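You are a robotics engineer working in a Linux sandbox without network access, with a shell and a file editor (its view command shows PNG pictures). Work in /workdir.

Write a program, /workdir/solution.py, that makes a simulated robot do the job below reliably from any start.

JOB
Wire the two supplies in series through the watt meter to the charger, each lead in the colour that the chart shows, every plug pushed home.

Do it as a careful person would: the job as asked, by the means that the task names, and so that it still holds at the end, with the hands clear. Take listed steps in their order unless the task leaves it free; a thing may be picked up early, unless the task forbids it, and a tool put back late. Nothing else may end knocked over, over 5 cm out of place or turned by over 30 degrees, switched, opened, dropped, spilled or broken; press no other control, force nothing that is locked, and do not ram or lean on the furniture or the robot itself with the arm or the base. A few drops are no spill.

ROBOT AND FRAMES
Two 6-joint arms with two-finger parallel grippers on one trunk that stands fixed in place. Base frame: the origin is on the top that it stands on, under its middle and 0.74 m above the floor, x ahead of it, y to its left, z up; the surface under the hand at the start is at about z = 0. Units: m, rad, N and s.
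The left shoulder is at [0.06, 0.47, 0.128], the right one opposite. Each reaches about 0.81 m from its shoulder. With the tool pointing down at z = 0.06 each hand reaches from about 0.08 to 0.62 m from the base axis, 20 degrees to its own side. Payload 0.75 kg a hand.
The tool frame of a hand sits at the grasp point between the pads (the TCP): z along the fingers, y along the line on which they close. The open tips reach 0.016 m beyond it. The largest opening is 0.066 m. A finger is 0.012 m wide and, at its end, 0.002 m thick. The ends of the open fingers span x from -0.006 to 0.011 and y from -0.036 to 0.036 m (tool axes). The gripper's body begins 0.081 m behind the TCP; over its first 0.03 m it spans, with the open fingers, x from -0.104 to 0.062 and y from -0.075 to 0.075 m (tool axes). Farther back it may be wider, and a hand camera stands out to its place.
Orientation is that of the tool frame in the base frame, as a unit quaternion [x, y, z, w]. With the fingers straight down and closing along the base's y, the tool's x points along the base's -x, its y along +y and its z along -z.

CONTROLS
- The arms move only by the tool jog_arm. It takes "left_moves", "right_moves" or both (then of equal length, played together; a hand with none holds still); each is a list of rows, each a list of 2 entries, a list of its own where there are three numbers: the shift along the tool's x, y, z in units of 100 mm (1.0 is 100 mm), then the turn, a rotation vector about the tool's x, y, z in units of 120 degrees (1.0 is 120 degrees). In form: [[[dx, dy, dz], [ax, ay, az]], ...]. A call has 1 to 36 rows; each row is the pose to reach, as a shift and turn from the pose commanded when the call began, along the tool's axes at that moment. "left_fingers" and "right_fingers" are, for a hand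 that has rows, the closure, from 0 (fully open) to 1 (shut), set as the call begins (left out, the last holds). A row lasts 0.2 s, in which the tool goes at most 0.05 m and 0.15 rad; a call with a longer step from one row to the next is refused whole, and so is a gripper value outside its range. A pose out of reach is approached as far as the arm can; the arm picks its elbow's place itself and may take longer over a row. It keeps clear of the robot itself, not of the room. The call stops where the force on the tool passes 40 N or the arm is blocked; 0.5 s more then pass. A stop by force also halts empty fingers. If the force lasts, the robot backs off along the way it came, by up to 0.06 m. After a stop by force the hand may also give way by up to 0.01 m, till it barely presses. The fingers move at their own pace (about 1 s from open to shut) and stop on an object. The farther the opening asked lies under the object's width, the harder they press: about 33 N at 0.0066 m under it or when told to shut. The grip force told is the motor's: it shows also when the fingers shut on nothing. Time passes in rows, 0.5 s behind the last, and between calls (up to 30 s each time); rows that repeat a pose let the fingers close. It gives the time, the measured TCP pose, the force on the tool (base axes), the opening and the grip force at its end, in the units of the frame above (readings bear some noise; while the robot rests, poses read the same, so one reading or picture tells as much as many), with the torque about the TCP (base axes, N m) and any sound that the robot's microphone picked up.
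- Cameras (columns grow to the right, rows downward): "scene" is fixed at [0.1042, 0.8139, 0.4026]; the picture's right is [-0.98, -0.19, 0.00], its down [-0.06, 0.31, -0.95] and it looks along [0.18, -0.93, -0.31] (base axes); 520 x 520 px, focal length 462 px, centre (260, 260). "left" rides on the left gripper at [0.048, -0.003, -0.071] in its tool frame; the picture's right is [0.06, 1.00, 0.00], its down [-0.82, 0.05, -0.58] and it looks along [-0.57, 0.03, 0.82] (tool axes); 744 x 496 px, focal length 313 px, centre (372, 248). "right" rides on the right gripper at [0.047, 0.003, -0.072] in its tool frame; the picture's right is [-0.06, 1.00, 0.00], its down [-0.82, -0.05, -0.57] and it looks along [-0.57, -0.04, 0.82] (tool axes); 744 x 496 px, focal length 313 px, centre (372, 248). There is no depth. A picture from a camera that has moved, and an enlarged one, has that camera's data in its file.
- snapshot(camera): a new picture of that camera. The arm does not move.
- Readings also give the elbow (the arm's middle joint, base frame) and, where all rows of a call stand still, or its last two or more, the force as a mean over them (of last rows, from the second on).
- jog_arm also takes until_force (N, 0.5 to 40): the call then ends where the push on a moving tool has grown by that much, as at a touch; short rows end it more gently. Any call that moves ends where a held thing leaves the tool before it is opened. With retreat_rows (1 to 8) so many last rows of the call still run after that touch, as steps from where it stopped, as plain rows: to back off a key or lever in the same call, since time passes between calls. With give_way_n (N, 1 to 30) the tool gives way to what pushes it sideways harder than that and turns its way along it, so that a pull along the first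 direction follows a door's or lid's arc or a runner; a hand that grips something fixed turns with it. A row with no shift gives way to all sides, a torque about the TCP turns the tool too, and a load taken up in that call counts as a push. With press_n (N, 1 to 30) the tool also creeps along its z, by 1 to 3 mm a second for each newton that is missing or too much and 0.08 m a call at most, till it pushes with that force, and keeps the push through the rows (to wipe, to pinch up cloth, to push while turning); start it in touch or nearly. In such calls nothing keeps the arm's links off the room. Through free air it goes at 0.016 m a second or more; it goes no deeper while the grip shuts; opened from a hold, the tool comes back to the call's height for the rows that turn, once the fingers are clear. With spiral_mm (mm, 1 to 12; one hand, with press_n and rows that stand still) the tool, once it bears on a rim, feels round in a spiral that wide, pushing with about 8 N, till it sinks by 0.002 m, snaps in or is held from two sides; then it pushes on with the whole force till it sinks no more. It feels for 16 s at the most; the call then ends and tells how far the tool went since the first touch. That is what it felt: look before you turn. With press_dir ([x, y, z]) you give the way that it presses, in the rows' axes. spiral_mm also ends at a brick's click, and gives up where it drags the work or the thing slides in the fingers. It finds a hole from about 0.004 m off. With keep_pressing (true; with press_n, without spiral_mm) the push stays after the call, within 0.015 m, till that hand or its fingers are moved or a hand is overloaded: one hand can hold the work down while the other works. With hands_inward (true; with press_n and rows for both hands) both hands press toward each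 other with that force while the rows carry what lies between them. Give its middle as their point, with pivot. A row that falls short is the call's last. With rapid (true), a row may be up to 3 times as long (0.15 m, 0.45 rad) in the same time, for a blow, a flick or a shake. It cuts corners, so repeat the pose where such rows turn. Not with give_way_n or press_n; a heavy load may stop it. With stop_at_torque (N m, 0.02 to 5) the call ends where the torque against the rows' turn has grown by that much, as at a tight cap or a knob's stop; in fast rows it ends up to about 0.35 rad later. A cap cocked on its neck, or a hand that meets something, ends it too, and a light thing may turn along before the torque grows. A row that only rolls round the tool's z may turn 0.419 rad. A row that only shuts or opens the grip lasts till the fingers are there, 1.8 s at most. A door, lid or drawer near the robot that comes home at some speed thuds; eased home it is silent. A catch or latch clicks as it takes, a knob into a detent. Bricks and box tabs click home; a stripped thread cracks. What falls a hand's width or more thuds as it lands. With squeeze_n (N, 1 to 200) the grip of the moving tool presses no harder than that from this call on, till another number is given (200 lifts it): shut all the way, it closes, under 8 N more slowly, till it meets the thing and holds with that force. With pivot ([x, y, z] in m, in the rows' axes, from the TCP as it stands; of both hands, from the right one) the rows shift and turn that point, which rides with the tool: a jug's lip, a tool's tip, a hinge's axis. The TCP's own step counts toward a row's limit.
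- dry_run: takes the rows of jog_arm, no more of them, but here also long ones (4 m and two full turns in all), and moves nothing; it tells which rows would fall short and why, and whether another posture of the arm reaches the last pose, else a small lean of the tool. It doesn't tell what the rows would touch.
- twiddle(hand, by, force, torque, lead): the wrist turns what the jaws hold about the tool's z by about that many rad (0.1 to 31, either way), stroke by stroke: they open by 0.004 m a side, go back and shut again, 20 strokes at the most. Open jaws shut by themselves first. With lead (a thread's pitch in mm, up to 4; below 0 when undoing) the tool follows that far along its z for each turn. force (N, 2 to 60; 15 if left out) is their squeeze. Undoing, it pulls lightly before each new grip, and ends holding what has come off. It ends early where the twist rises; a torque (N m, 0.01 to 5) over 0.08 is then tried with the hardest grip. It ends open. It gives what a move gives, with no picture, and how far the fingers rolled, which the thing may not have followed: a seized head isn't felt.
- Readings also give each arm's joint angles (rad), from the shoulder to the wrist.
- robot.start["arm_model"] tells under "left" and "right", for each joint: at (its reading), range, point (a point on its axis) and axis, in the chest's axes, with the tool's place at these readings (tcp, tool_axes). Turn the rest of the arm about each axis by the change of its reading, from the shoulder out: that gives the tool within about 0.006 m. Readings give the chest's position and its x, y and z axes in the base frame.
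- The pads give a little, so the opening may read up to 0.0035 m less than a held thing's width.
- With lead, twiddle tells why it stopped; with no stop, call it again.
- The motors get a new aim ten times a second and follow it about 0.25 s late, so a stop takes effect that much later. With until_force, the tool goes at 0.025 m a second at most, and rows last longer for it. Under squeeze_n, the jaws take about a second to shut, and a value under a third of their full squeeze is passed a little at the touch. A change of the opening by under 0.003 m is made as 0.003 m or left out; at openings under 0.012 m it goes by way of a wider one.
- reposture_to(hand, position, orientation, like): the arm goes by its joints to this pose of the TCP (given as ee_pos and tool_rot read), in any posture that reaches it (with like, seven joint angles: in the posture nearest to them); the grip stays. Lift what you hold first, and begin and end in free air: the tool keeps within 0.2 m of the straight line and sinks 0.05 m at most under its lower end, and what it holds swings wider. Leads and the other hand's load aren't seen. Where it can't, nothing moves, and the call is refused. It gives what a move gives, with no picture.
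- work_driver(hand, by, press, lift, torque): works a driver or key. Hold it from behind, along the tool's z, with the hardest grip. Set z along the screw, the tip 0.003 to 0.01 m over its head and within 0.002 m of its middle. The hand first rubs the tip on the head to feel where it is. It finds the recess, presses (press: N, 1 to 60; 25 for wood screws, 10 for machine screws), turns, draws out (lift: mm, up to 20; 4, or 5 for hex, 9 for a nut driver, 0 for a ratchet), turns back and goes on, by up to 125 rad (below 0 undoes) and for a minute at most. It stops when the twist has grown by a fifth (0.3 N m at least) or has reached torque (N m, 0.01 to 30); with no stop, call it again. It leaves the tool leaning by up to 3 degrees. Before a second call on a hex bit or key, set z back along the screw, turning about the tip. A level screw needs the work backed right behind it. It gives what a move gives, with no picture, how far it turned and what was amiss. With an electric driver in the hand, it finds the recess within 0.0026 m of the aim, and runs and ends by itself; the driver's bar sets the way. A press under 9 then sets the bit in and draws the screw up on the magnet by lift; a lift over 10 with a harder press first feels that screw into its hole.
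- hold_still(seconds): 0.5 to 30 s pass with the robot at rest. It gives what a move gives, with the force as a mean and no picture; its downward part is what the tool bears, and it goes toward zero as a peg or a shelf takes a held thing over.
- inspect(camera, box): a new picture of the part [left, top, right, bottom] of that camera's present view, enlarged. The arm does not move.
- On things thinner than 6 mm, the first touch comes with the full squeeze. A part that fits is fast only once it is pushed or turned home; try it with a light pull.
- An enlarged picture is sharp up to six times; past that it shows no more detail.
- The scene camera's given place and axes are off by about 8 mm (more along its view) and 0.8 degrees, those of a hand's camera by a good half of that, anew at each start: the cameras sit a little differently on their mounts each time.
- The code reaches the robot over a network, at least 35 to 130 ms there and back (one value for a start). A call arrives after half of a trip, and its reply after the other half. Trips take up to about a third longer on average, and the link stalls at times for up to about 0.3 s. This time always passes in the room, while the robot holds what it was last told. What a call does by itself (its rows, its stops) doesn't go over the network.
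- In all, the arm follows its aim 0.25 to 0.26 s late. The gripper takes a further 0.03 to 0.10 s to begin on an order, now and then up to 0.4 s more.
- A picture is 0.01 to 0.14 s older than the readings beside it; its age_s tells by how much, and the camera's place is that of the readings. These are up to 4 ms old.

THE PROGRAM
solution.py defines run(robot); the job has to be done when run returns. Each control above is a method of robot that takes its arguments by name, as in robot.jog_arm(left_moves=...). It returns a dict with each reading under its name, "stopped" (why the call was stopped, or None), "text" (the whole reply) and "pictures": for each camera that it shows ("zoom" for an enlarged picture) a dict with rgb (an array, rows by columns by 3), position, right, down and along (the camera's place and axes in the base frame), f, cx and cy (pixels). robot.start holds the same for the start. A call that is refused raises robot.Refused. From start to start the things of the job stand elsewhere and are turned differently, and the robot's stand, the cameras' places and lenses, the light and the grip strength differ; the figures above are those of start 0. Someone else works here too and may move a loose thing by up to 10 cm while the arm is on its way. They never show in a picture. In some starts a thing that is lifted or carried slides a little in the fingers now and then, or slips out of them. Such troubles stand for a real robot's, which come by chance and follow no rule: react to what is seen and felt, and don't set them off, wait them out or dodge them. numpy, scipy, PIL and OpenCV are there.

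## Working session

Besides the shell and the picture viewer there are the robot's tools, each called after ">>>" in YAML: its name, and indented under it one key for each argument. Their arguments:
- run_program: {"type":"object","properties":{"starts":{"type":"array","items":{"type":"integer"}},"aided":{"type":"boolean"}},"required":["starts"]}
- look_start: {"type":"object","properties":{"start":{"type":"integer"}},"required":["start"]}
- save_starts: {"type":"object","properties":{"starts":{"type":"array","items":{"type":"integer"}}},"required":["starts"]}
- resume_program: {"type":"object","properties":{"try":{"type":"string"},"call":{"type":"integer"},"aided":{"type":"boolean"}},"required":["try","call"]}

Start 0 reads:
time_s: 0.0
left_ee_pos: [0.3274, 0.1318, 0.2409]
left_tool_rot: [0.003, 1.0, 0.009, -0.006]
left_wrist_force: [0.0, -0.5, 0.0]
left_ft_torque: [-0.04, -0.03, 0.0]
left_opening: 0.066
left_grip_force: 0.1
left_joint angles: [0.902, 0.272, 0.0, 1.166, -0.002, 1.724, 0.895]
left_elbow: [0.146, 0.362, 0.4008]
right_ee_pos: [0.3219, -0.1434, 0.2408]
right_tool_rot: [-0.004, 1.0, -0.008, -0.007]
right_wrist_force: [0.9, 0.7, 0.2]
right_ft_torque: [0.04, -0.01, -0.05]
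right_opening: 0.066
right_grip_force: 0.0
right_joint angles: [0.894, 0.225, 0.0, 1.234, 0.002, 1.703, 0.887]
right_elbow: [0.1382, -0.3731, 0.4069]
chest position: [0.0, -0.0001, 0.1281]
chest axes: [[1.0, 0.0, 0.0], [0.0, 1.0, 0.0], [0.0, 0.0, 1.0]]
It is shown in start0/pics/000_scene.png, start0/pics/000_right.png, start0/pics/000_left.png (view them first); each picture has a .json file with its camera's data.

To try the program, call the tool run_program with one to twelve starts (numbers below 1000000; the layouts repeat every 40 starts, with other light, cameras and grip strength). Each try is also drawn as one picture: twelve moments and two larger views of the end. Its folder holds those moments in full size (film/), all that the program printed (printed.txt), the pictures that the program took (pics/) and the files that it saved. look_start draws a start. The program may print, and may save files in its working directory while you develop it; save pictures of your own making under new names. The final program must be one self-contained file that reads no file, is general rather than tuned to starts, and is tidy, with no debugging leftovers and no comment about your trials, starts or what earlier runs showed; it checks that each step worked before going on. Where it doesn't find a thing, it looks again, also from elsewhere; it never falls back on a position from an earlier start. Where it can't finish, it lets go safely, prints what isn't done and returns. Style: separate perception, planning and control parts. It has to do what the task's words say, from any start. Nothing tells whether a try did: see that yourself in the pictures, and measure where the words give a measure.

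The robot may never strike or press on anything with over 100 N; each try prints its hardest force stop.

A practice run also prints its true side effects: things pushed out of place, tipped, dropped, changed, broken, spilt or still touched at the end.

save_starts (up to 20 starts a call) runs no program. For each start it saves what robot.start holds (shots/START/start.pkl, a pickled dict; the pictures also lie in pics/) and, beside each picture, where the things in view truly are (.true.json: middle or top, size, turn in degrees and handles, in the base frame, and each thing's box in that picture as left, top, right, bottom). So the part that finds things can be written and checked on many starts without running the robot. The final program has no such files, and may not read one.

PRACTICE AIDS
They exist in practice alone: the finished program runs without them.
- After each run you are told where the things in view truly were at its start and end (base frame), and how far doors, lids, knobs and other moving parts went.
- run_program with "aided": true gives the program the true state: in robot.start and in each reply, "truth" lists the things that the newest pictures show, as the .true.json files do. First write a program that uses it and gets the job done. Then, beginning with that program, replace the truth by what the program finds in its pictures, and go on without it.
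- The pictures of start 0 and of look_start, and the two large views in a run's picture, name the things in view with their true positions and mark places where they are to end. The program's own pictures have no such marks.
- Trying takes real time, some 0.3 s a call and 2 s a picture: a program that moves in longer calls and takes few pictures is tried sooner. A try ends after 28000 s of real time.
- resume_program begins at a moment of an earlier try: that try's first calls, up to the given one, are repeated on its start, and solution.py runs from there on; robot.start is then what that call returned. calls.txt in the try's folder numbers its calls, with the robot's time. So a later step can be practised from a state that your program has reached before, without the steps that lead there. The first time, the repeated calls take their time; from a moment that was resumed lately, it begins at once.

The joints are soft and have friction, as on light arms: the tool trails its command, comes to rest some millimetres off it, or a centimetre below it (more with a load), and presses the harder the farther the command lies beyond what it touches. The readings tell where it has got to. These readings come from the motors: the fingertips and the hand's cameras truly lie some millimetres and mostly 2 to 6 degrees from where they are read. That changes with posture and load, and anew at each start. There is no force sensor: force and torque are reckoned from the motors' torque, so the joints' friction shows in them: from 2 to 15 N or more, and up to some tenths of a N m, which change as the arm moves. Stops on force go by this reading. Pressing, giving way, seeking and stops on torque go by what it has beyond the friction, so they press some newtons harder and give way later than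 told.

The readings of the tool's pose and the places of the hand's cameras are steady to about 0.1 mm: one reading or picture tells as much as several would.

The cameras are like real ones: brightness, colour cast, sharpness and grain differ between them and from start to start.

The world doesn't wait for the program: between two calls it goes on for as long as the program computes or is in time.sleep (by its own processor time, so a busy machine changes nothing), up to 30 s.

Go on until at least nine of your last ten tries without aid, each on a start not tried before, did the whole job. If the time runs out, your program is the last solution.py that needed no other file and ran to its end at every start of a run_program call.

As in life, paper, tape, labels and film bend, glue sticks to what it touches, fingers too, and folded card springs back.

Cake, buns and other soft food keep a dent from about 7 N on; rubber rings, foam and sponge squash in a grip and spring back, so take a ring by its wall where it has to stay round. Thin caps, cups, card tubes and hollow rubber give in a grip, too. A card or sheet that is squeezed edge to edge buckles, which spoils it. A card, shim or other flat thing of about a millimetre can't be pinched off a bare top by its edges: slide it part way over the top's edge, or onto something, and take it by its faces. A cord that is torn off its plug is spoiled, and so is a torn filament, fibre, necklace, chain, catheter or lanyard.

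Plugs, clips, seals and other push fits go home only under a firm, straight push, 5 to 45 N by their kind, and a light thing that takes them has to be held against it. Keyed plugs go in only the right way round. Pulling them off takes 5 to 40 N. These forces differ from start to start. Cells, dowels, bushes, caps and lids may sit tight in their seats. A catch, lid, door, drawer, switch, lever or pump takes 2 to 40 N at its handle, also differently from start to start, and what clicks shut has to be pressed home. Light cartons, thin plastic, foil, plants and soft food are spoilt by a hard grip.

```bash
cd /workdir; ls -laR . | head -50; cat start0/pics/*.json; nproc; free -g; python3 -c "import numpy, scipy, cv2, PIL; print(numpy.__version__, scipy.__version__, cv2.__version__, PIL.__version__)"
```

```text
.:
total 16
drwxr-xr-x  4 agent agent 4096 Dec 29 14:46 .
drwxr-xr-x 22 root  root  4096 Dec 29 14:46 ..
drwxr-xr-x  2 agent agent 4096 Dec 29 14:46 pics
drwxr-xr-x  3 agent agent 4096 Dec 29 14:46 start0

./pics:
total 8
drwxr-xr-x 2 agent agent 4096 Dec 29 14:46 .
drwxr-xr-x 4 agent agent 4096 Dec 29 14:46 ..

./start0:
total 12
drwxr-xr-x 3 agent agent 4096 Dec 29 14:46 .
drwxr-xr-x 4 agent agent 4096 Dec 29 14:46 ..
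drwxr-xr-x 2 agent agent 4096 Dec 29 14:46 pics

./start0/pics:
total 1192
drwxr-xr-x 2 agent agent   4096 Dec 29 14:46 .
drwxr-xr-x 3 agent agent   4096 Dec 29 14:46 ..
-rw-r--r-- 1 agent agent    195 Jan  1  1970 000_left.json
-rw-r--r-- 1 agent agent 415903 Jan  1  1970 000_left.png
-rw-r--r-- 1 agent agent    201 Jan  1  1970 000_right.json
-rw-r--r-- 1 agent agent 413840 Jan  1  1970 000_right.png
-rw-r--r-- 1 agent agent    198 Jan  1  1970 000_scene.json
-rw-r--r-- 1 agent agent 361652 Jan  1  1970 000_scene.png
{"position": [0.2811, 0.1274, 0.3126], "right": [-0.0533, 0.9984, 0.0193], "down": [0.8236, 0.033, 0.5662], "along": [0.5647, 0.046, -0.824], "f": 312.6, "cx": 372.0, "cy": 248.0, "age_s": 0.025}{"position": [0.2741, -0.1409, 0.3137], "right": [0.0543, 0.9984, -0.0159], "down": [0.8251, -0.0359, 0.5639], "along": [0.5624, -0.0437, -0.8258], "f": 312.6, "cx": 372.0, "cy": 248.0, "age_s": 0.036}{"position": [0.1042, 0.8139, 0.4026], "right": [-0.9827, -0.1852, 0.0], "down": [-0.0582, 0.309, -0.9493], "along": [0.1758, -0.9329, -0.3144], "f": 461.9, "cx": 260.0, "cy": 260.0, "age_s": 0.064}2
               total        used        free      shared  buff/cache   available
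Mem:               3           0           3           0           0           3
Swap:              0           0           0
2.3.5 1.16.1 4.12.0 12.3.0
```

View /workdir/start0/pics/000_scene.png

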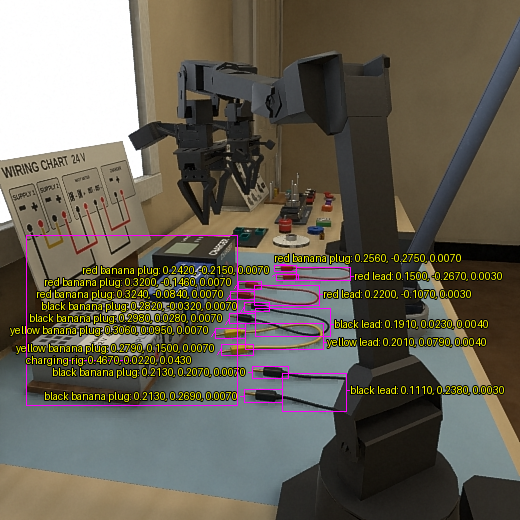

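View /workdir/start0/pics/000_left.png

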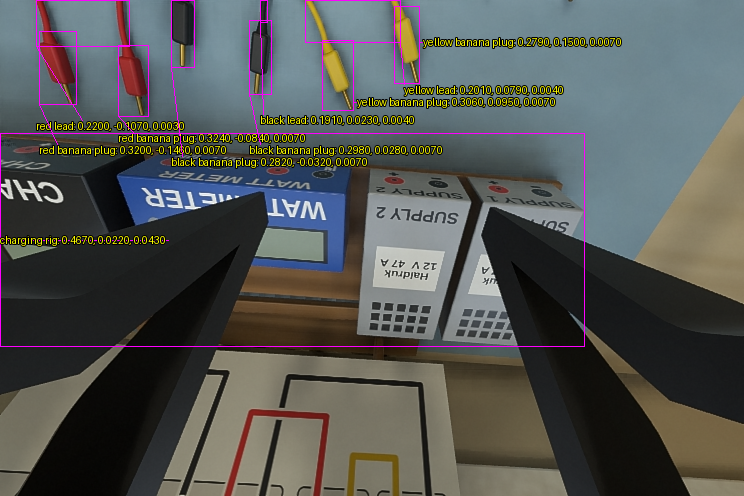

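View /workdir/start0/pics/000_right.png

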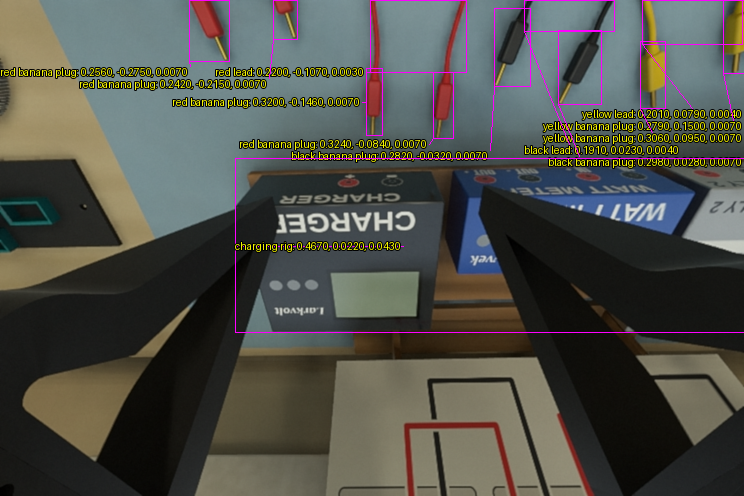

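>>> save_starts:
  starts: [0,1,2,3,4,5,6,7,8,9,10,11,12,13,14,15,16,17,18,19]

```text
shots/0: start.pkl, pics/000_scene.true.json, pics/000_right.true.json, pics/000_left.true.json
shots/1: start.pkl, pics/000_scene.true.json, pics/000_right.true.json, pics/000_left.true.json
shots/2: start.pkl, pics/000_scene.true.json, pics/000_right.true.json, pics/000_left.true.json
shots/3: start.pkl, pics/000_scene.true.json, pics/000_right.true.json, pics/000_left.true.json
shots/4: start.pkl, pics/000_scene.true.json, pics/000_right.true.json, pics/000_left.true.json
shots/5: start.pkl, pics/000_scene.true.json, pics/000_right.true.json, pics/000_left.true.json
shots/6: start.pkl, pics/000_scene.true.json, pics/000_right.true.json, pics/000_left.true.json
shots/7: start.pkl, pics/000_scene.true.json, pics/000_right.true.json, pics/000_left.true.json
shots/8: start.pkl, pics/000_scene.true.json, pics/000_right.true.json, pics/000_left.true.json
shots/9: start.pkl, pics/000_scene.true.json, pics/000_right.true.json, pics/000_left.true.json
shots/10: start.pkl, pics/000_scene.true.json, pics/000_right.true.json, pics/000_left.true.json
shots/11: start.pkl, pics/000_scene.true.json, pics/000_right.true.json, pics/000_left.true.json
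shots/12: start.pkl, pics/000_scene.true.json, pics/000_right.true.json, pics/000_left.true.json
shots/13: start.pkl, pics/000_scene.true.json, pics/000_right.true.json, pics/000_left.true.json
shots/14: start.pkl, pics/000_scene.true.json, pics/000_right.true.json, pics/000_left.true.json
shots/15: start.pkl, pics/000_scene.true.json, pics/000_right.true.json, pics/000_left.true.json
shots/16: start.pkl, pics/000_scene.true.json, pics/000_right.true.json, pics/000_left.true.json
shots/17: start.pkl, pics/000_scene.true.json, pics/000_right.true.json, pics/000_left.true.json
shots/18: start.pkl, pics/000_scene.true.json, pics/000_right.true.json, pics/000_left.true.json
shots/19: start.pkl, pics/000_scene.true.json, pics/000_right.true.json, pics/000_left.true.json
```

>>> look_start:
  start: 1

```text
time_s: 0.0
left_ee_pos: [0.3083, 0.1744, 0.2751]
left_tool_rot: [0.002, 1.0, 0.008, -0.007]
left_wrist_force: [1.0, -0.4, 0.8]
left_ft_torque: [-0.01, -0.03, -0.01]
left_opening: 0.066
left_grip_force: 0.1
left_joint angles: [0.871, 0.122, 0.0, 1.26, 0.0, 1.78, 0.867]
left_elbow: [0.121, 0.3969, 0.4191]
right_ee_pos: [0.3429, -0.0787, 0.2397]
right_tool_rot: [-0.005, 1.0, -0.009, -0.007]
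right_wrist_force: [0.1, 1.3, 0.5]
right_ft_torque: [-0.04, 0.03, -0.01]
right_opening: 0.066
right_grip_force: 0.1
right_joint angles: [0.944, 0.508, 0.0, 0.801, 0.002, 1.857, 0.934]
right_elbow: [0.1762, -0.31, 0.3611]
chest position: [0.0001, 0.0, 0.128]
chest axes: [[1.0, 0.0, 0.0], [0.0, 1.0, 0.0], [0.0, 0.0, 1.0]]
pictures: runs/002_start1/pics/000_scene.png, runs/002_start1/pics/000_right.png, runs/002_start1/pics/000_left.png
```

>>> save_starts:
  starts: [20,21,22,23,24,25,26,27,28,29,30,31,32,33,34,35,36,37,38,39]

```text
shots/20: start.pkl, pics/000_scene.true.json, pics/000_right.true.json, pics/000_left.true.json
shots/21: start.pkl, pics/000_scene.true.json, pics/000_right.true.json, pics/000_left.true.json
shots/22: start.pkl, pics/000_scene.true.json, pics/000_right.true.json, pics/000_left.true.json
shots/23: start.pkl, pics/000_scene.true.json, pics/000_right.true.json, pics/000_left.true.json
shots/24: start.pkl, pics/000_scene.true.json, pics/000_right.true.json, pics/000_left.true.json
shots/25: start.pkl, pics/000_scene.true.json, pics/000_right.true.json, pics/000_left.true.json
shots/26: start.pkl, pics/000_scene.true.json, pics/000_right.true.json, pics/000_left.true.json
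shots/27: start.pkl, pics/000_scene.true.json, pics/000_right.true.json, pics/000_left.true.json
shots/28: start.pkl, pics/000_scene.true.json, pics/000_right.true.json, pics/000_left.true.json
shots/29: start.pkl, pics/000_scene.true.json, pics/000_right.true.json, pics/000_left.true.json
shots/30: start.pkl, pics/000_scene.true.json, pics/000_right.true.json, pics/000_left.true.json
shots/31: start.pkl, pics/000_scene.true.json, pics/000_right.true.json, pics/000_left.true.json
shots/32: start.pkl, pics/000_scene.true.json, pics/000_right.true.json, pics/000_left.true.json
shots/33: start.pkl, pics/000_scene.true.json, pics/000_right.true.json, pics/000_left.true.json
shots/34: start.pkl, pics/000_scene.true.json, pics/000_right.true.json, pics/000_left.true.json
shots/35: start.pkl, pics/000_scene.true.json, pics/000_right.true.json, pics/000_left.true.json
shots/36: start.pkl, pics/000_scene.true.json, pics/000_right.true.json, pics/000_left.true.json
shots/37: start.pkl, pics/000_scene.true.json, pics/000_right.true.json, pics/000_left.true.json
shots/38: start.pkl, pics/000_scene.true.json, pics/000_right.true.json, pics/000_left.true.json
shots/39: start.pkl, pics/000_scene.true.json, pics/000_right.true.json, pics/000_left.true.json
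```

```bash
cd /workdir; ls shots/0 shots/0/pics; cat shots/0/pics/000_scene.true.json; echo; cat shots/0/pics/000_left.true.json; python3 -c "
import pickle
s=pickle.load(open('shots/0/start.pkl','rb'))
for k,v in s.items():
    if k=='pictures':
        for c,p in v.items(): print(c,{a:(b.shape if a=='rgb' else b) for a,b in p.items()})
    else: print(k,repr(v))
"
```

```text
shots/0:
pics
start.pkl

shots/0/pics:
000_left.json
000_left.png
000_left.true.json
000_right.json
000_right.png
000_right.true.json
000_scene.json
000_scene.png
000_scene.true.json
{"time_s": 0.0, "things": [{"name": "yellow lead", "centre": [0.201, 0.079, 0.004], "corners": [[0.143, 0.081, 0.006], [0.165, 0.033, 0.005], [0.283, 0.084, 0.007], [0.256, 0.14, 0.007]], "top_z": 0.007, "box": [245, 323, 323, 349]}, {"name": "yellow banana plug", "centre": [0.279, 0.15, 0.007], "size": [0.013, 0.013, 0.055], "yaw": -65.0, "tilt": 90, "foot_top_z": [0.0, 0.013], "box": [221, 344, 253, 355]}, {"name": "yellow banana plug", "centre": [0.306, 0.095, 0.007], "size": [0.013, 0.013, 0.055], "yaw": -64.0, "tilt": 90, "foot_top_z": [0.0, 0.013], "box": [215, 328, 245, 338]}, {"name": "black lead", "centre": [0.111, 0.238, 0.003], "corners": [[0.06, 0.265, 0.002], [0.06, 0.211, 0.002], [0.187, 0.207, 0.007], [0.187, 0.269, 0.007]], "top_z": 0.007, "box": [282, 373, 346, 411]}, {"name": "black banana plug", "centre": [0.213, 0.269, 0.007], "size": [0.013, 0.013, 0.055], "yaw": -90.0, "tilt": 90, "foot_top_z": [0.0, 0.013], "box": [244, 389, 282, 402]}, {"name": "black banana plug", "centre": [0.213, 0.207, 0.007], "size": [0.013, 0.013, 0.055], "yaw": -90.0, "tilt": 90, "foot_top_z": [0.0, 0.013], "box": [252, 366, 288, 378]}, {"name": "red lead", "centre": [0.22, -0.107, 0.003], "corners": [[0.167, -0.13, 0.002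], [0.294, -0.144, 0.007], [0.299, -0.082, 0.007], [0.171, -0.077, 0.002]], "top_z": 0.007, "box": [254, 285, 319, 305]}, {"name": "red banana plug", "centre": [0.324, -0.084, 0.007], "size": [0.013, 0.013, 0.055], "yaw": -94.0, "tilt": 90, "foot_top_z": [0.0, 0.013], "box": [230, 291, 254, 299]}, {"name": "red banana plug", "centre": [0.32, -0.146, 0.007], "size": [0.013, 0.013, 0.055], "yaw": -94.0, "tilt": 90, "foot_top_z": [0.0, 0.013], "box": [238, 281, 261, 289]}, {"name": "black lead", "centre": [0.191, 0.023, 0.004], "corners": [[0.135, 0.011, 0.002], [0.257, -0.026, 0.007], [0.273, 0.034, 0.008], [0.148, 0.062, 0.002]], "top_z": 0.008, "box": [255, 308, 330, 336]}, {"name": "black banana plug", "centre": [0.298, 0.028, 0.007], "size": [0.013, 0.013, 0.055], "yaw": -103.0, "tilt": 88, "foot_top_z": [-0.001, 0.015], "box": [229, 313, 255, 323]}, {"name": "black banana plug", "centre": [0.282, -0.032, 0.007], "size": [0.013, 0.013, 0.055], "yaw": -104.0, "tilt": 90, "foot_top_z": [0.0, 0.013], "box": [244, 302, 269, 311]}, {"name": "red lead", "centre": [0.15, -0.267, 0.003], "corners": [[0.094, -0.253, 0.002], [0.105, -0.305, 0.002], [0.231, -0.281, 0.007], [0.217, -0.22, 0.007]], "top_z": 0.007, "box": [296, 267, 350, 280]}, {"name": "red banana plug", "centre": [0.242, -0.215, 0.007], "size": [0.013, 0.013, 0.055], "yaw": -77.0, "tilt": 90, "foot_top_z": [0.0, 0.013], "box": [276, 274, 298, 280]}, {"name": "red banana plug", "centre": [0.256, -0.275, 0.007], "size": [0.013, 0.013, 0.055], "yaw": -77.0, "tilt": 90, "foot_top_z": [0.0, 0.013], "box": [274, 265, 296, 271]}, {"name": "charging rig", "centre": [0.467, 0.022, 0.043], "size": [0.595, 0.175, 0.086], "yaw": -90.0, "tilt": 0, "foot_top_z": [0.0, 0.086], "box": [26, 235, 237, 405]}]}
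{"time_s": 0.0, "things": [{"name": "yellow lead", "centre": [0.201, 0.079, 0.004], "corners": [[0.143, 0.081, 0.006], [0.165, 0.033, 0.005], [0.283, 0.084, 0.007], [0.256, 0.14, 0.007]], "top_z": 0.007, "box": [305, 0, 400, 42]}, {"name": "yellow banana plug", "centre": [0.279, 0.15, 0.007], "size": [0.013, 0.013, 0.055], "yaw": -65.0, "tilt": 90, "foot_top_z": [0.0, 0.013], "box": [394, 6, 419, 83]}, {"name": "yellow banana plug", "centre": [0.306, 0.095, 0.007], "size": [0.013, 0.013, 0.055], "yaw": -64.0, "tilt": 90, "foot_top_z": [0.0, 0.013], "box": [322, 40, 353, 110]}, {"name": "black lead", "centre": [0.111, 0.238, 0.003], "corners": [[0.06, 0.265, 0.002], [0.06, 0.211, 0.002], [0.187, 0.207, 0.007], [0.187, 0.269, 0.007]], "top_z": 0.007}, {"name": "black banana plug", "centre": [0.213, 0.269, 0.007], "size": [0.013, 0.013, 0.055], "yaw": -90.0, "tilt": 90, "foot_top_z": [0.0, 0.013]}, {"name": "black banana plug", "centre": [0.213, 0.207, 0.007], "size": [0.013, 0.013, 0.055], "yaw": -90.0, "tilt": 90, "foot_top_z": [0.0, 0.013]}, {"name": "red lead", "centre": [0.22, -0.107, 0.003], "corners": [[0.167, -0.13, 0.002], [0.294, -0.144, 0.007], [0.299, -0.082, 0.007], [0.171, -0.077, 0.002]], "top_z": 0.007, "box": [36, 0, 129, 46]}, {"name": "red banana plug", "centre": [0.324, -0.084, 0.007], "size": [0.013, 0.013, 0.055], "yaw": -94.0, "tilt": 90, "foot_top_z": [0.0, 0.013], "box": [118, 45, 148, 116]}, {"name": "red banana plug", "centre": [0.32, -0.146, 0.007], "size": [0.013, 0.013, 0.055], "yaw": -94.0, "tilt": 90, "foot_top_z": [0.0, 0.013], "box": [39, 31, 76, 104]}, {"name": "black lead", "centre": [0.191, 0.023, 0.004], "corners": [[0.135, 0.011, 0.002], [0.257, -0.026, 0.007], [0.273, 0.034, 0.008], [0.148, 0.062, 0.002]], "top_z": 0.008, "box": [260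, 0, 267, 22]}, {"name": "black banana plug", "centre": [0.298, 0.028, 0.007], "size": [0.013, 0.013, 0.055], "yaw": -103.0, "tilt": 88, "foot_top_z": [-0.001, 0.015], "box": [249, 20, 271, 94]}, {"name": "black banana plug", "centre": [0.282, -0.032, 0.007], "size": [0.013, 0.013, 0.055], "yaw": -104.0, "tilt": 90, "foot_top_z": [0.0, 0.013], "box": [171, 0, 194, 67]}, {"name": "red lead", "centre": [0.15, -0.267, 0.003], "corners": [[0.094, -0.253, 0.002], [0.105, -0.305, 0.002], [0.231, -0.281, 0.007], [0.217, -0.22, 0.007]], "top_z": 0.007}, {"name": "red banana plug", "centre": [0.242, -0.215, 0.007], "size": [0.013, 0.013, 0.055], "yaw": -77.0, "tilt": 90, "foot_top_z": [0.0, 0.013]}, {"name": "red banana plug", "centre": [0.256, -0.275, 0.007], "size": [0.013, 0.013, 0.055], "yaw": -77.0, "tilt": 90, "foot_top_z": [0.0, 0.013]}, {"name": "charging rig", "centre": [0.467, 0.022, 0.043], "size": [0.595, 0.175, 0.086], "yaw": -90.0, "tilt": 0, "foot_top_z": [0.0, 0.086], "box": [0, 133, 584, 346]}]}stopped None
text 'time_s: 0.0\nleft_ee_pos: [0.3274, 0.1318, 0.2409]\nleft_tool_rot: [0.003, 1.0, 0.009, -0.006]\nleft_wrist_force: [0.0, -0.5, 0.0]\nleft_ft_torque: [-0.04, -0.03, 0.0]\nleft_opening: 0.066\nleft_grip_force: 0.1\nleft_joint angles: [0.902, 0.272, 0.0, 1.166, -0.002, 1.724, 0.895]\nleft_elbow: [0.146, 0.362, 0.4008]\nright_ee_pos: [0.3219, -0.1434, 0.2408]\nright_tool_rot: [-0.004, 1.0, -0.008, -0.007]\nright_wrist_force: [0.9, 0.7, 0.2]\nright_ft_torque: [0.04, -0.01, -0.05]\nright_opening: 0.066\nright_grip_force: 0.0\nright_joint angles: [0.894, 0.225, 0.0, 1.234, 0.002, 1.703, 0.887]\nright_elbow: [0.1382, -0.3731, 0.4069]\nchest position: [0.0, -0.0001, 0.1281]\nchest axes: [[1.0, 0.0, 0.0], [0.0, 1.0, 0.0], [0.0, 0.0, 1.0]]'
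time_s 0.0
left_ee_pos [0.3274, 0.1318, 0.2409]
left_tool_rot [0.003, 1.0, 0.009, -0.006]
left_wrist_force [0.0, -0.5, 0.0]
left_ft_torque [-0.04, -0.03, 0.0]
left_opening 0.066
left_grip_force 0.1
left_joint angles [0.902, 0.272, 0.0, 1.166, -0.002, 1.724, 0.895]
left_elbow [0.146, 0.362, 0.4008]
right_ee_pos [0.3219, -0.1434, 0.2408]
right_tool_rot [-0.004, 1.0, -0.008, -0.007]
right_wrist_force [0.9, 0.7, 0.2]
right_ft_torque [0.04, -0.01, -0.05]
right_opening 0.066
right_grip_force 0.0
right_joint angles [0.894, 0.225, 0.0, 1.234, 0.002, 1.703, 0.887]
right_elbow [0.1382, -0.3731, 0.4069]
chest position [0.0, -0.0001, 0.1281]
chest axes [[1.0, 0.0, 0.0], [0.0, 1.0, 0.0], [0.0, 0.0, 1.0]]
scene {'position': array([0.1042, 0.8139, 0.4026]), 'right': array([-0.9827, -0.1852,  0.    ]), 'down': array([-0.0582,  0.309 , -0.9493]), 'along': array([ 0.1758, -0.9329, -0.3144]), 'f': 461.9, 'cx': 260.0, 'cy': 260.0, 'age_s': 0.064, 'rgb': (520, 520, 3)}
right {'position': array([ 0.2741, -0.1409,  0.3137]), 'right': array([ 0.0543,  0.9984, -0.0159]), 'down': array([ 0.8251, -0.0359,  0.5639]), 'along': array([ 0.5624, -0.0437, -0.8258]), 'f': 312.6, 'cx': 372.0, 'cy': 248.0, 'age_s': 0.036, 'rgb': (496, 744, 3)}
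left {'position': array([0.2811, 0.1274, 0.3126]), 'right': array([-0.0533,  0.9984,  0.0193]), 'down': array([0.8236, 0.033 , 0.5662]), 'along': array([ 0.5647,  0.046 , -0.824 ]), 'f': 312.6, 'cx': 372.0, 'cy': 248.0, 'age_s': 0.025, 'rgb': (496, 744, 3)}
arm_model {'left': {'at': [0.90199, 0.2721, 0.0, 1.1664, -0.0014, 1.72456, 0.89535], 'range': [[-3.05433, 3.05433], [-1.81514, 1.22173], [0.0, 0.0], [0.03491, 3.10669], [-3.05433, 3.05433], [-1.8326, 2.19911], [-3.05433, 3.05433]], 'point': [[0.06, 0.47, -0.048], [0.06, 0.47, 0.0], [0.06, 0.47, 0.0], [0.1455, 0.3618, 0.273], [0.2685, 0.2062, 0.2994], [0.3299, 0.1284, 0.3126], [0.3286, 0.1303, 0.2079]], 'axis': [[0.0, 0.0, -1.0], [0.7846, 0.62, 0.0], [0.0, 0.0, 0.0], [0.7846, 0.62, 0.0], [-0.6146, 0.7777, -0.132], [0.7845, 0.6201, 0.0013], [0.0122, -0.0175, 0.9998]], 'slides': [False, False, False, False, False, False, False], 'tcp': [0.3276, 0.1319, 0.1129], 'tool_axes': [[-0.9999, 0.0056, 0.0115], [0.0058, 0.9998, 0.0174], [-0.0114, 0.0175, -0.9998]]}, 'right': {'at': [0.89431, 0.2248, 0.0, 1.23465, 0.00157, 1.70431, 0.88733], 'range': [[-3.05433, 3.05433], [-1.81514, 1.22173], [0.0, 0.0], [0.03491, 3.10669], [-3.05433, 3.05433], [-1.8326, 2.19911], [-3.05433, 3.05433]], 'point': [[0.06, -0.47, -0.048], [0.06, -0.47, 0.0], [0.06, -0.47, 0.0], [0.1382, -0.3726, 0.2792], [0.2627, -0.2176, 0.3014], [0.3249, -0.1401, 0.3125], [0.3233, -0.1418, 0.2078]], 'axis': [[0.0, 0.0, 1.0], [-0.7797, 0.6261, 0.0], [0.0, 0.0, 0.0], [-0.7797, 0.6261, 0.0], [0.6222, 0.7749, 0.1111], [-0.7798, 0.626, 0.0015], [-0.0151, -0.0163, -0.9998]], 'slides': [False, False, False, False, False, False, False], 'tcp': [0.322, -0.1434, 0.1128], 'tool_axes': [[-0.9999, -0.0062, 0.0144], [-0.0064, 0.9998, -0.0163], [-0.0143, -0.0163, -0.9998]]}}
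```

View /workdir/runs/002_start1/pics/000_scene.png

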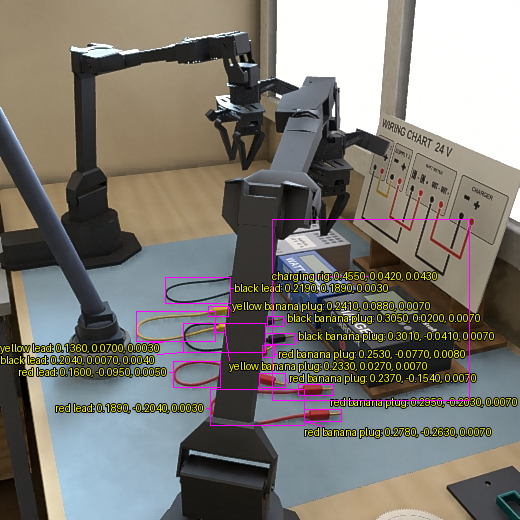

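```bash
cd /workdir; mkdir -p tmp; cat > mont.py <<'EOF'
import pickle, numpy as np, cv2, sys
def load(i): return pickle.load(open(f'shots/{i}/start.pkl','rb'))
for part in range(4):
    ims=[]
    for i in range(part*10,part*10+10):
        s=load(i)
        im=s['pictures']['scene']['rgb'][:,:,::-1].copy()
        cv2.putText(im,str(i),(5,25),0,0.9,(0,0,255),2)
        ims.append(cv2.resize(im,(400,400),interpolation=cv2.INTER_AREA))
    cv2.imwrite(f'tmp/scene{part}.png',np.vstack([np.hstack(ims[:5]),np.hstack(ims[5:])]))
for part in range(5):
    ims=[]
    for i in range(part*8,part*8+8):
        s=load(i)
        im=np.hstack([s['pictures'][c]['rgb'][::-1,::-1,::-1] for c in ('left','right')]).copy()
        cv2.putText(im,str(i),(5,35),0,1.2,(0,0,255),3)
        ims.append(cv2.resize(im,None,fx=0.65,fy=0.65,interpolation=cv2.INTER_AREA))
    cv2.imwrite(f'tmp/hand{part}.png',np.hstack([np.vstack(ims[:4]),np.vstack(ims[4:])]))
EOF
python3 mont.py
python3 -c "
import json
for i in range(40):
    t=json.load(open(f'shots/{i}/pics/000_scene.true.json'))['things']
    r=[x for x in t if 'rig' in x['name']]
    print(i,[(x['centre'],x['size'],x['yaw']) for x in r], [ (x['name'].split()[0][:3],round(x['centre'][0],2),round(x['centre'][1],2),int(x['yaw'])) for x in sorted(t,key=lambda x:-x['centre'][1]) if 'plug' in x['name']], set(x['name'] for x in t if 'plug' not in x['name'] and 'lead' not in x['name'] and 'rig' not in x['name']))
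"
```

```text
0 [([0.467, 0.022, 0.043], [0.595, 0.175, 0.086], -90.0)] [('bla', 0.21, 0.27, -90), ('bla', 0.21, 0.21, -90), ('yel', 0.28, 0.15, -65), ('yel', 0.31, 0.1, -64), ('bla', 0.3, 0.03, -103), ('bla', 0.28, -0.03, -104), ('red', 0.32, -0.08, -94), ('red', 0.32, -0.15, -94), ('red', 0.24, -0.21, -77), ('red', 0.26, -0.28, -77)] set()
1 [([0.455, 0.042, 0.043], [0.595, 0.175, 0.086], -90.0)] [('bla', 0.32, 0.21, -94), ('bla', 0.32, 0.15, -94), ('yel', 0.24, 0.09, -97), ('yel', 0.23, 0.03, -97), ('bla', 0.3, 0.02, -94), ('bla', 0.3, -0.04, -94), ('red', 0.25, -0.08, 109), ('red', 0.24, -0.15, 45), ('red', 0.29, -0.2, -107), ('red', 0.28, -0.26, -106)] set()
2 [([0.457, 0.047, 0.043], [0.595, 0.175, 0.086], -88.0)] [('bla', 0.24, 0.29, -81), ('bla', 0.25, 0.23, -81), ('yel', 0.28, 0.17, -71), ('yel', 0.29, 0.11, -68), ('bla', 0.29, 0.05, -90), ('bla', 0.29, 0.0, -85), ('red', 0.25, -0.06, -93), ('red', 0.25, -0.12, -93), ('red', 0.28, -0.21, -73), ('red', 0.3, -0.27, -73)] set()
3 [([0.455, 0.077, 0.043], [0.595, 0.175, 0.086], -92.0)] [('bla', 0.24, 0.29, -56), ('bla', 0.27, 0.24, -56), ('yel', 0.25, 0.16, -88), ('yel', 0.26, 0.11, -85), ('bla', 0.28, 0.06, -69), ('bla', 0.3, 0.01, -69), ('red', 0.28, -0.05, -80), ('red', 0.29, -0.11, -80), ('red', 0.26, -0.19, -96), ('red', 0.25, -0.25, -96)] set()
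4 [([0.456, 0.034, 0.043], [0.595, 0.175, 0.086], -88.0)] [('bla', 0.3, 0.27, -121), ('bla', 0.27, 0.22, -121), ('yel', 0.3, 0.16, -125), ('yel', 0.26, 0.11, -125), ('bla', 0.3, 0.05, -89), ('bla', 0.3, -0.02, -89), ('red', 0.28, -0.07, -73), ('red', 0.29, -0.13, -73), ('red', 0.27, -0.22, -97), ('red', 0.26, -0.28, -97)] {'wiring chart'}
5 [([0.451, 0.112, 0.043], [0.595, 0.175, 0.086], -90.0)] [('bla', 0.28, 0.38, -55), ('bla', 0.31, 0.32, 6), ('yel', 0.28, 0.24, -148), ('yel', 0.24, 0.2, -145), ('bla', 0.26, 0.13, -78), ('bla', 0.28, 0.07, -79), ('red', 0.28, -0.0, -103), ('red', 0.27, -0.06, -103), ('red', 0.42, -0.23, -98), ('red', 0.42, -0.29, -98)] set()
6 [([0.455, 0.037, 0.043], [0.595, 0.175, 0.086], -92.0)] [('bla', 0.22, 0.31, -47), ('bla', 0.25, 0.27, -45), ('yel', 0.32, 0.2, -92), ('yel', 0.31, 0.14, -92), ('bla', 0.26, 0.09, -107), ('bla', 0.26, 0.03, -105), ('red', 0.31, -0.07, -96), ('red', 0.31, -0.13, -96), ('red', 0.21, -0.18, -83)] {'wiring chart'}
7 [([0.405, 0.018, 0.043], [0.595, 0.175, 0.086], -88.0)] [('bla', 0.17, 0.28, -79), ('bla', 0.19, 0.22, -79), ('yel', 0.18, 0.17, -56), ('yel', 0.22, 0.12, -56), ('bla', 0.22, 0.06, -88), ('bla', 0.22, -0.01, -87), ('red', 0.23, -0.06, -57), ('red', 0.26, -0.11, -57), ('red', 0.17, -0.2, -93)] {'wiring chart'}
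8 [([0.399, -0.035, 0.043], [0.595, 0.175, 0.086], -91.0)] [('bla', 0.21, 0.28, -91), ('bla', 0.21, 0.21, -91), ('yel', 0.2, 0.13, -67), ('yel', 0.22, 0.08, -67), ('bla', 0.26, -0.02, -91), ('bla', 0.25, -0.08, -91), ('red', 0.22, -0.13, -142), ('red', 0.18, -0.18, -139), ('red', 0.19, -0.25, -81), ('red', 0.2, -0.31, -81)] set()
9 [([0.46, 0.034, 0.043], [0.595, 0.175, 0.086], -90.0)] [('bla', 0.29, 0.27, -104), ('bla', 0.28, 0.21, -104), ('yel', 0.28, 0.14, -82), ('yel', 0.3, 0.09, -78), ('bla', 0.31, 0.04, -111), ('bla', 0.29, -0.02, -112), ('red', 0.3, -0.11, -89), ('red', 0.3, -0.17, -89), ('red', 0.3, -0.24, -94), ('red', 0.3, -0.3, -94)] set()
10 [([0.463, -0.022, 0.043], [0.595, 0.175, 0.086], -91.0)] [('bla', 0.38, 0.37, -87), ('bla', 0.38, 0.31, -87), ('yel', 0.29, 0.15, -77), ('yel', 0.3, 0.09, -80), ('bla', 0.29, 0.01, -148), ('bla', 0.3, -0.04, -163), ('red', 0.3, -0.07, -90), ('red', 0.3, -0.13, -90), ('red', 0.31, -0.22, -93), ('red', 0.31, -0.28, -93)] set()
11 [([0.452, 0.028, 0.043], [0.595, 0.175, 0.086], -90.0)] [('bla', 0.26, 0.32, -98), ('bla', 0.25, 0.26, -98), ('yel', 0.28, 0.17, -111), ('yel', 0.25, 0.11, -111), ('bla', 0.3, 0.05, -97), ('bla', 0.28, 0.01, -94), ('red', 0.3, -0.05, -105), ('red', 0.28, -0.11, -104), ('red', 0.29, -0.23, -90), ('red', 0.29, -0.29, -90)] {'wiring chart'}
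12 [([0.458, 0.067, 0.043], [0.595, 0.175, 0.086], -90.0)] [('bla', 0.29, 0.28, -79), ('bla', 0.3, 0.22, -79), ('yel', 0.23, 0.17, -100), ('yel', 0.23, 0.1, -110), ('bla', 0.31, 0.06, -115), ('bla', 0.29, 0.01, -114), ('red', 0.25, -0.05, -79), ('red', 0.26, -0.11, -79), ('red', 0.28, -0.18, -100), ('red', 0.27, -0.24, -100)] set()
13 [([0.452, 0.021, 0.043], [0.595, 0.175, 0.086], -89.0)] [('bla', 0.23, 0.31, -61), ('bla', 0.26, 0.26, -61), ('yel', 0.24, 0.17, -66), ('yel', 0.26, 0.11, -69), ('bla', 0.32, 0.06, -105), ('bla', 0.3, -0.0, -102), ('red', 0.26, -0.05, -80), ('red', 0.27, -0.11, -80), ('red', 0.24, -0.21, -82), ('red', 0.25, -0.28, -82)] set()
14 [([0.449, 0.004, 0.043], [0.595, 0.175, 0.086], -90.0)] [('bla', 0.21, 0.22, -80), ('yel', 0.3, 0.2, -76), ('bla', 0.22, 0.16, -80), ('yel', 0.31, 0.14, -76), ('bla', 0.3, 0.09, -80), ('bla', 0.31, 0.02, -80), ('red', 0.25, -0.05, -104), ('red', 0.24, -0.11, -104), ('red', 0.28, -0.23, -117), ('red', 0.26, -0.29, -117)] set()
15 [([0.464, 0.052, 0.043], [0.595, 0.175, 0.086], -90.0)] [('bla', 0.28, 0.32, -105), ('bla', 0.27, 0.26, -105), ('yel', 0.26, 0.19, -63), ('yel', 0.29, 0.13, -63), ('bla', 0.3, 0.05, -85), ('bla', 0.3, -0.01, -85), ('red', 0.31, -0.07, -89), ('red', 0.32, -0.13, -89), ('red', 0.23, -0.18, -111), ('red', 0.2, -0.24, -111)] set()
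16 [([0.41, -0.006, 0.043], [0.595, 0.175, 0.086], -91.0)] [('bla', 0.2, 0.34, 112), ('bla', 0.2, 0.27, 53), ('yel', 0.25, 0.21, -135), ('yel', 0.18, 0.15, -145), ('bla', 0.22, 0.06, -76), ('bla', 0.24, 0.0, -76), ('red', 0.21, -0.05, -71), ('red', 0.23, -0.11, -71), ('red', 0.26, -0.22, -80), ('red', 0.27, -0.28, -80)] set()
17 [([0.462, 0.071, 0.043], [0.595, 0.175, 0.086], -90.0)] [('bla', 0.3, 0.28, -67), ('bla', 0.31, 0.22, -66), ('yel', 0.27, 0.17, -98), ('yel', 0.26, 0.12, -95), ('bla', 0.3, 0.08, -97), ('bla', 0.3, 0.02, -97), ('red', 0.25, -0.05, -84), ('red', 0.25, -0.11, -84), ('red', 0.25, -0.19, -74), ('red', 0.26, -0.25, -74)] set()
18 [([0.447, -0.02, 0.043], [0.595, 0.175, 0.086], -90.0)] [('bla', 0.23, 0.22, -110), ('yel', 0.31, 0.21, -89), ('bla', 0.21, 0.16, -112), ('yel', 0.31, 0.15, -89), ('bla', 0.28, 0.09, -86), ('bla', 0.29, 0.03, -86), ('red', 0.24, -0.06, -74), ('red', 0.26, -0.12, -74), ('red', 0.24, -0.19, -71), ('red', 0.26, -0.25, -71)] set()
19 [([0.417, -0.028, 0.043], [0.595, 0.175, 0.086], -90.0)] [('bla', 0.22, 0.27, -115), ('bla', 0.19, 0.22, -115), ('yel', 0.19, 0.13, -55), ('yel', 0.23, 0.08, -55), ('bla', 0.26, 0.0, -82), ('bla', 0.26, -0.07, -85), ('red', 0.24, -0.14, -126), ('red', 0.21, -0.19, -121), ('red', 0.23, -0.24, -95), ('red', 0.22, -0.3, -95)] set()
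20 [([0.467, 0.023, 0.043], [0.595, 0.175, 0.086], -90.0)] [('bla', 0.33, 0.33, -106), ('bla', 0.32, 0.27, -106), ('yel', 0.29, 0.2, -102), ('yel', 0.28, 0.14, -102), ('bla', 0.33, 0.09, -88), ('bla', 0.33, 0.03, -88), ('red', 0.31, -0.06, -92), ('red', 0.31, -0.12, -92), ('red', 0.28, -0.2, -96), ('red', 0.28, -0.27, -96)] set()
21 [([0.457, 0.032, 0.043], [0.595, 0.175, 0.086], -89.0)] [('bla', 0.41, 0.43, -67), ('bla', 0.43, 0.37, -67), ('yel', 0.27, 0.24, -62), ('yel', 0.3, 0.19, -62), ('bla', 0.31, 0.1, -90), ('red', 0.33, 0.07, -102), ('bla', 0.32, 0.04, -88), ('red', 0.3, 0.0, -106), ('red', 0.29, -0.16, -84), ('red', 0.3, -0.22, -84)] set()
22 [] [('bla', 0.25, 0.39, 6), ('bla', 0.26, 0.33, -10), ('yel', 0.29, 0.25, -113), ('yel', 0.26, 0.2, -114), ('bla', 0.31, 0.14, -105), ('bla', 0.3, 0.08, -105), ('red', 0.26, 0.02, -85), ('red', 0.26, -0.05, -85), ('red', 0.29, -0.08, -90), ('red', 0.29, -0.14, -90)] {'servo deck'}
23 [([0.452, -0.018, 0.043], [0.595, 0.175, 0.086], -89.0)] [('bla', 0.41, 0.37, -92), ('bla', 0.41, 0.31, -92), ('yel', 0.22, 0.08, -102), ('bla', 0.31, 0.05, -91), ('yel', 0.21, 0.02, -104), ('bla', 0.31, -0.01, -91), ('red', 0.31, -0.06, -97), ('red', 0.31, -0.12, -96), ('red', 0.31, -0.2, -89), ('red', 0.31, -0.26, -89)] set()
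24 [([0.461, 0.038, 0.043], [0.595, 0.175, 0.086], -91.0)] [('bla', 0.24, 0.3, -70), ('bla', 0.26, 0.24, -70), ('yel', 0.29, 0.16, -85), ('yel', 0.3, 0.1, -85), ('bla', 0.3, 0.04, -89), ('red', 0.27, 0.02, -84), ('bla', 0.31, -0.01, -86), ('red', 0.28, -0.04, -86), ('red', 0.29, -0.17, -109), ('red', 0.27, -0.23, -109)] set()
25 [([0.455, 0.027, 0.043], [0.595, 0.175, 0.086], -90.0)] [('bla', 0.3, 0.31, -91), ('bla', 0.3, 0.25, -93), ('yel', 0.29, 0.2, -104), ('yel', 0.28, 0.14, -105), ('bla', 0.29, 0.02, -95), ('bla', 0.29, -0.04, -95), ('red', 0.3, -0.1, -98), ('red', 0.29, -0.16, -98), ('red', 0.25, -0.22, -99), ('red', 0.24, -0.28, -99)] set()
26 [([0.458, 0.033, 0.043], [0.595, 0.175, 0.086], -91.0)] [('bla', 0.22, 0.28, -83), ('bla', 0.22, 0.22, -83), ('yel', 0.24, 0.15, -94), ('bla', 0.32, 0.12, -93), ('yel', 0.24, 0.09, -97), ('bla', 0.32, 0.06, -93), ('red', 0.3, -0.1, -104), ('red', 0.28, -0.16, -104)] {'wiring chart'}
27 [([0.459, 0.057, 0.043], [0.595, 0.175, 0.086], -91.0)] [('bla', 0.26, 0.33, -75), ('bla', 0.28, 0.27, -75), ('yel', 0.23, 0.15, -91), ('yel', 0.23, 0.09, -91), ('bla', 0.32, 0.04, -96), ('bla', 0.31, -0.03, -96), ('red', 0.27, -0.09, -92), ('red', 0.27, -0.15, -92), ('red', 0.21, -0.2, -61), ('red', 0.24, -0.26, -61)] set()
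28 [([0.4, 0.019, 0.043], [0.595, 0.175, 0.086], -90.0)] [('bla', 0.26, 0.31, -97), ('bla', 0.25, 0.25, -97), ('yel', 0.24, 0.17, -111), ('yel', 0.21, 0.11, -111), ('bla', 0.26, 0.0, -92), ('bla', 0.26, -0.06, -92), ('red', 0.24, -0.11, -98), ('red', 0.23, -0.17, -98), ('red', 0.24, -0.22, -105), ('red', 0.23, -0.28, -105)] set()
29 [([0.467, 0.022, 0.043], [0.595, 0.175, 0.086], -90.0)] [('bla', 0.24, 0.29, -90), ('bla', 0.24, 0.23, -90), ('yel', 0.3, 0.15, -93), ('yel', 0.3, 0.09, -92), ('bla', 0.29, 0.04, -126), ('bla', 0.25, -0.01, -124), ('red', 0.28, -0.06, -78), ('red', 0.29, -0.12, -78), ('red', 0.33, -0.21, -80), ('red', 0.34, -0.28, -80)] set()
30 [([0.412, 0.037, 0.043], [0.595, 0.175, 0.086], -90.0)] [('bla', 0.18, 0.3, -54), ('bla', 0.24, 0.24, -67), ('yel', 0.23, 0.14, -136), ('yel', 0.18, 0.12, -129), ('bla', 0.22, 0.07, -86), ('bla', 0.22, 0.01, -86), ('red', 0.26, -0.06, -90), ('red', 0.25, -0.12, -90), ('red', 0.26, -0.16, -89), ('red', 0.26, -0.22, -89)] set()
31 [([0.453, -0.033, 0.043], [0.595, 0.175, 0.086], -89.0)] [('bla', 0.29, 0.28, -83), ('bla', 0.28, 0.23, -78), ('yel', 0.29, 0.16, -115), ('yel', 0.27, 0.11, -113), ('bla', 0.3, 0.06, -96), ('bla', 0.29, 0.0, -96), ('red', 0.26, -0.05, -103), ('red', 0.25, -0.11, -103), ('red', 0.26, -0.21, -104), ('red', 0.25, -0.27, -104)] set()
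32 [([0.456, 0.042, 0.043], [0.595, 0.175, 0.086], -89.0)] [('yel', 0.31, 0.17, -92), ('yel', 0.3, 0.11, -92), ('bla', 0.3, 0.05, -91), ('bla', 0.3, -0.01, -91), ('red', 0.29, -0.07, -99), ('red', 0.28, -0.13, -99), ('red', 0.42, -0.29, -95), ('red', 0.41, -0.35, -95)] {'wiring chart'}
33 [([0.467, 0.023, 0.043], [0.595, 0.175, 0.086], -90.0)] [('bla', 0.28, 0.34, -94), ('bla', 0.27, 0.28, -94), ('yel', 0.26, 0.19, -76), ('yel', 0.27, 0.14, -75), ('bla', 0.3, 0.04, -117), ('bla', 0.28, -0.02, -115), ('red', 0.26, -0.09, -57), ('red', 0.29, -0.14, -57), ('red', 0.32, -0.26, -84), ('red', 0.33, -0.33, -84)] set()
34 [([0.467, 0.072, 0.043], [0.595, 0.175, 0.086], -90.0)] [('bla', 0.29, 0.27, -100), ('bla', 0.28, 0.21, -100), ('yel', 0.23, 0.14, -108), ('bla', 0.32, 0.11, -110), ('yel', 0.21, 0.08, -108), ('bla', 0.3, 0.05, -110), ('red', 0.28, -0.04, -92), ('red', 0.27, -0.1, -92), ('red', 0.3, -0.19, -89), ('red', 0.3, -0.26, -89)] set()
35 [([0.4, -0.024, 0.043], [0.595, 0.175, 0.086], -90.0)] [('bla', 0.28, 0.32, -101), ('bla', 0.26, 0.26, -101), ('yel', 0.21, 0.13, -94), ('yel', 0.21, 0.07, -94), ('bla', 0.21, 0.0, -61), ('bla', 0.24, -0.05, -60), ('red', 0.23, -0.1, -49), ('red', 0.26, -0.17, -54), ('red', 0.26, -0.25, -115), ('red', 0.19, -0.33, -140)] set()
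36 [([0.451, 0.023, 0.043], [0.595, 0.175, 0.086], -90.0)] [('bla', 0.29, 0.28, -91), ('bla', 0.28, 0.22, -91), ('yel', 0.29, 0.17, -85), ('yel', 0.29, 0.1, -85), ('bla', 0.32, 0.05, -90), ('bla', 0.32, -0.01, -90), ('red', 0.28, -0.06, -122), ('red', 0.26, -0.11, -117), ('red', 0.24, -0.21, -79), ('red', 0.26, -0.27, -79)] set()
37 [([0.462, 0.044, 0.043], [0.595, 0.175, 0.086], -90.0)] [('bla', 0.26, 0.32, -72), ('bla', 0.28, 0.26, -72), ('yel', 0.32, 0.19, -83), ('yel', 0.33, 0.13, -83), ('bla', 0.32, 0.06, -83), ('bla', 0.33, -0.0, -83), ('red', 0.32, -0.07, -100), ('red', 0.31, -0.13, -100), ('red', 0.27, -0.22, -77), ('red', 0.28, -0.28, -77)] set()
38 [([0.454, 0.013, 0.043], [0.595, 0.175, 0.086], -91.0)] [('bla', 0.29, 0.35, -90), ('bla', 0.29, 0.28, -90), ('yel', 0.31, 0.19, -96), ('yel', 0.3, 0.13, -96), ('bla', 0.3, 0.09, -84), ('bla', 0.31, 0.03, -84), ('red', 0.24, -0.06, -63), ('red', 0.27, -0.12, -63), ('red', 0.3, -0.21, -77), ('red', 0.32, -0.28, -77)] set()
39 [([0.446, 0.011, 0.043], [0.595, 0.175, 0.086], -90.0)] [('bla', 0.3, 0.29, -110), ('bla', 0.28, 0.23, -110), ('yel', 0.25, 0.17, -56), ('yel', 0.28, 0.12, -54), ('bla', 0.29, 0.05, -100), ('bla', 0.28, 0.0, -97), ('red', 0.27, -0.05, -80), ('red', 0.28, -0.11, -80), ('red', 0.29, -0.21, -103), ('red', 0.28, -0.27, -103)] set()
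```

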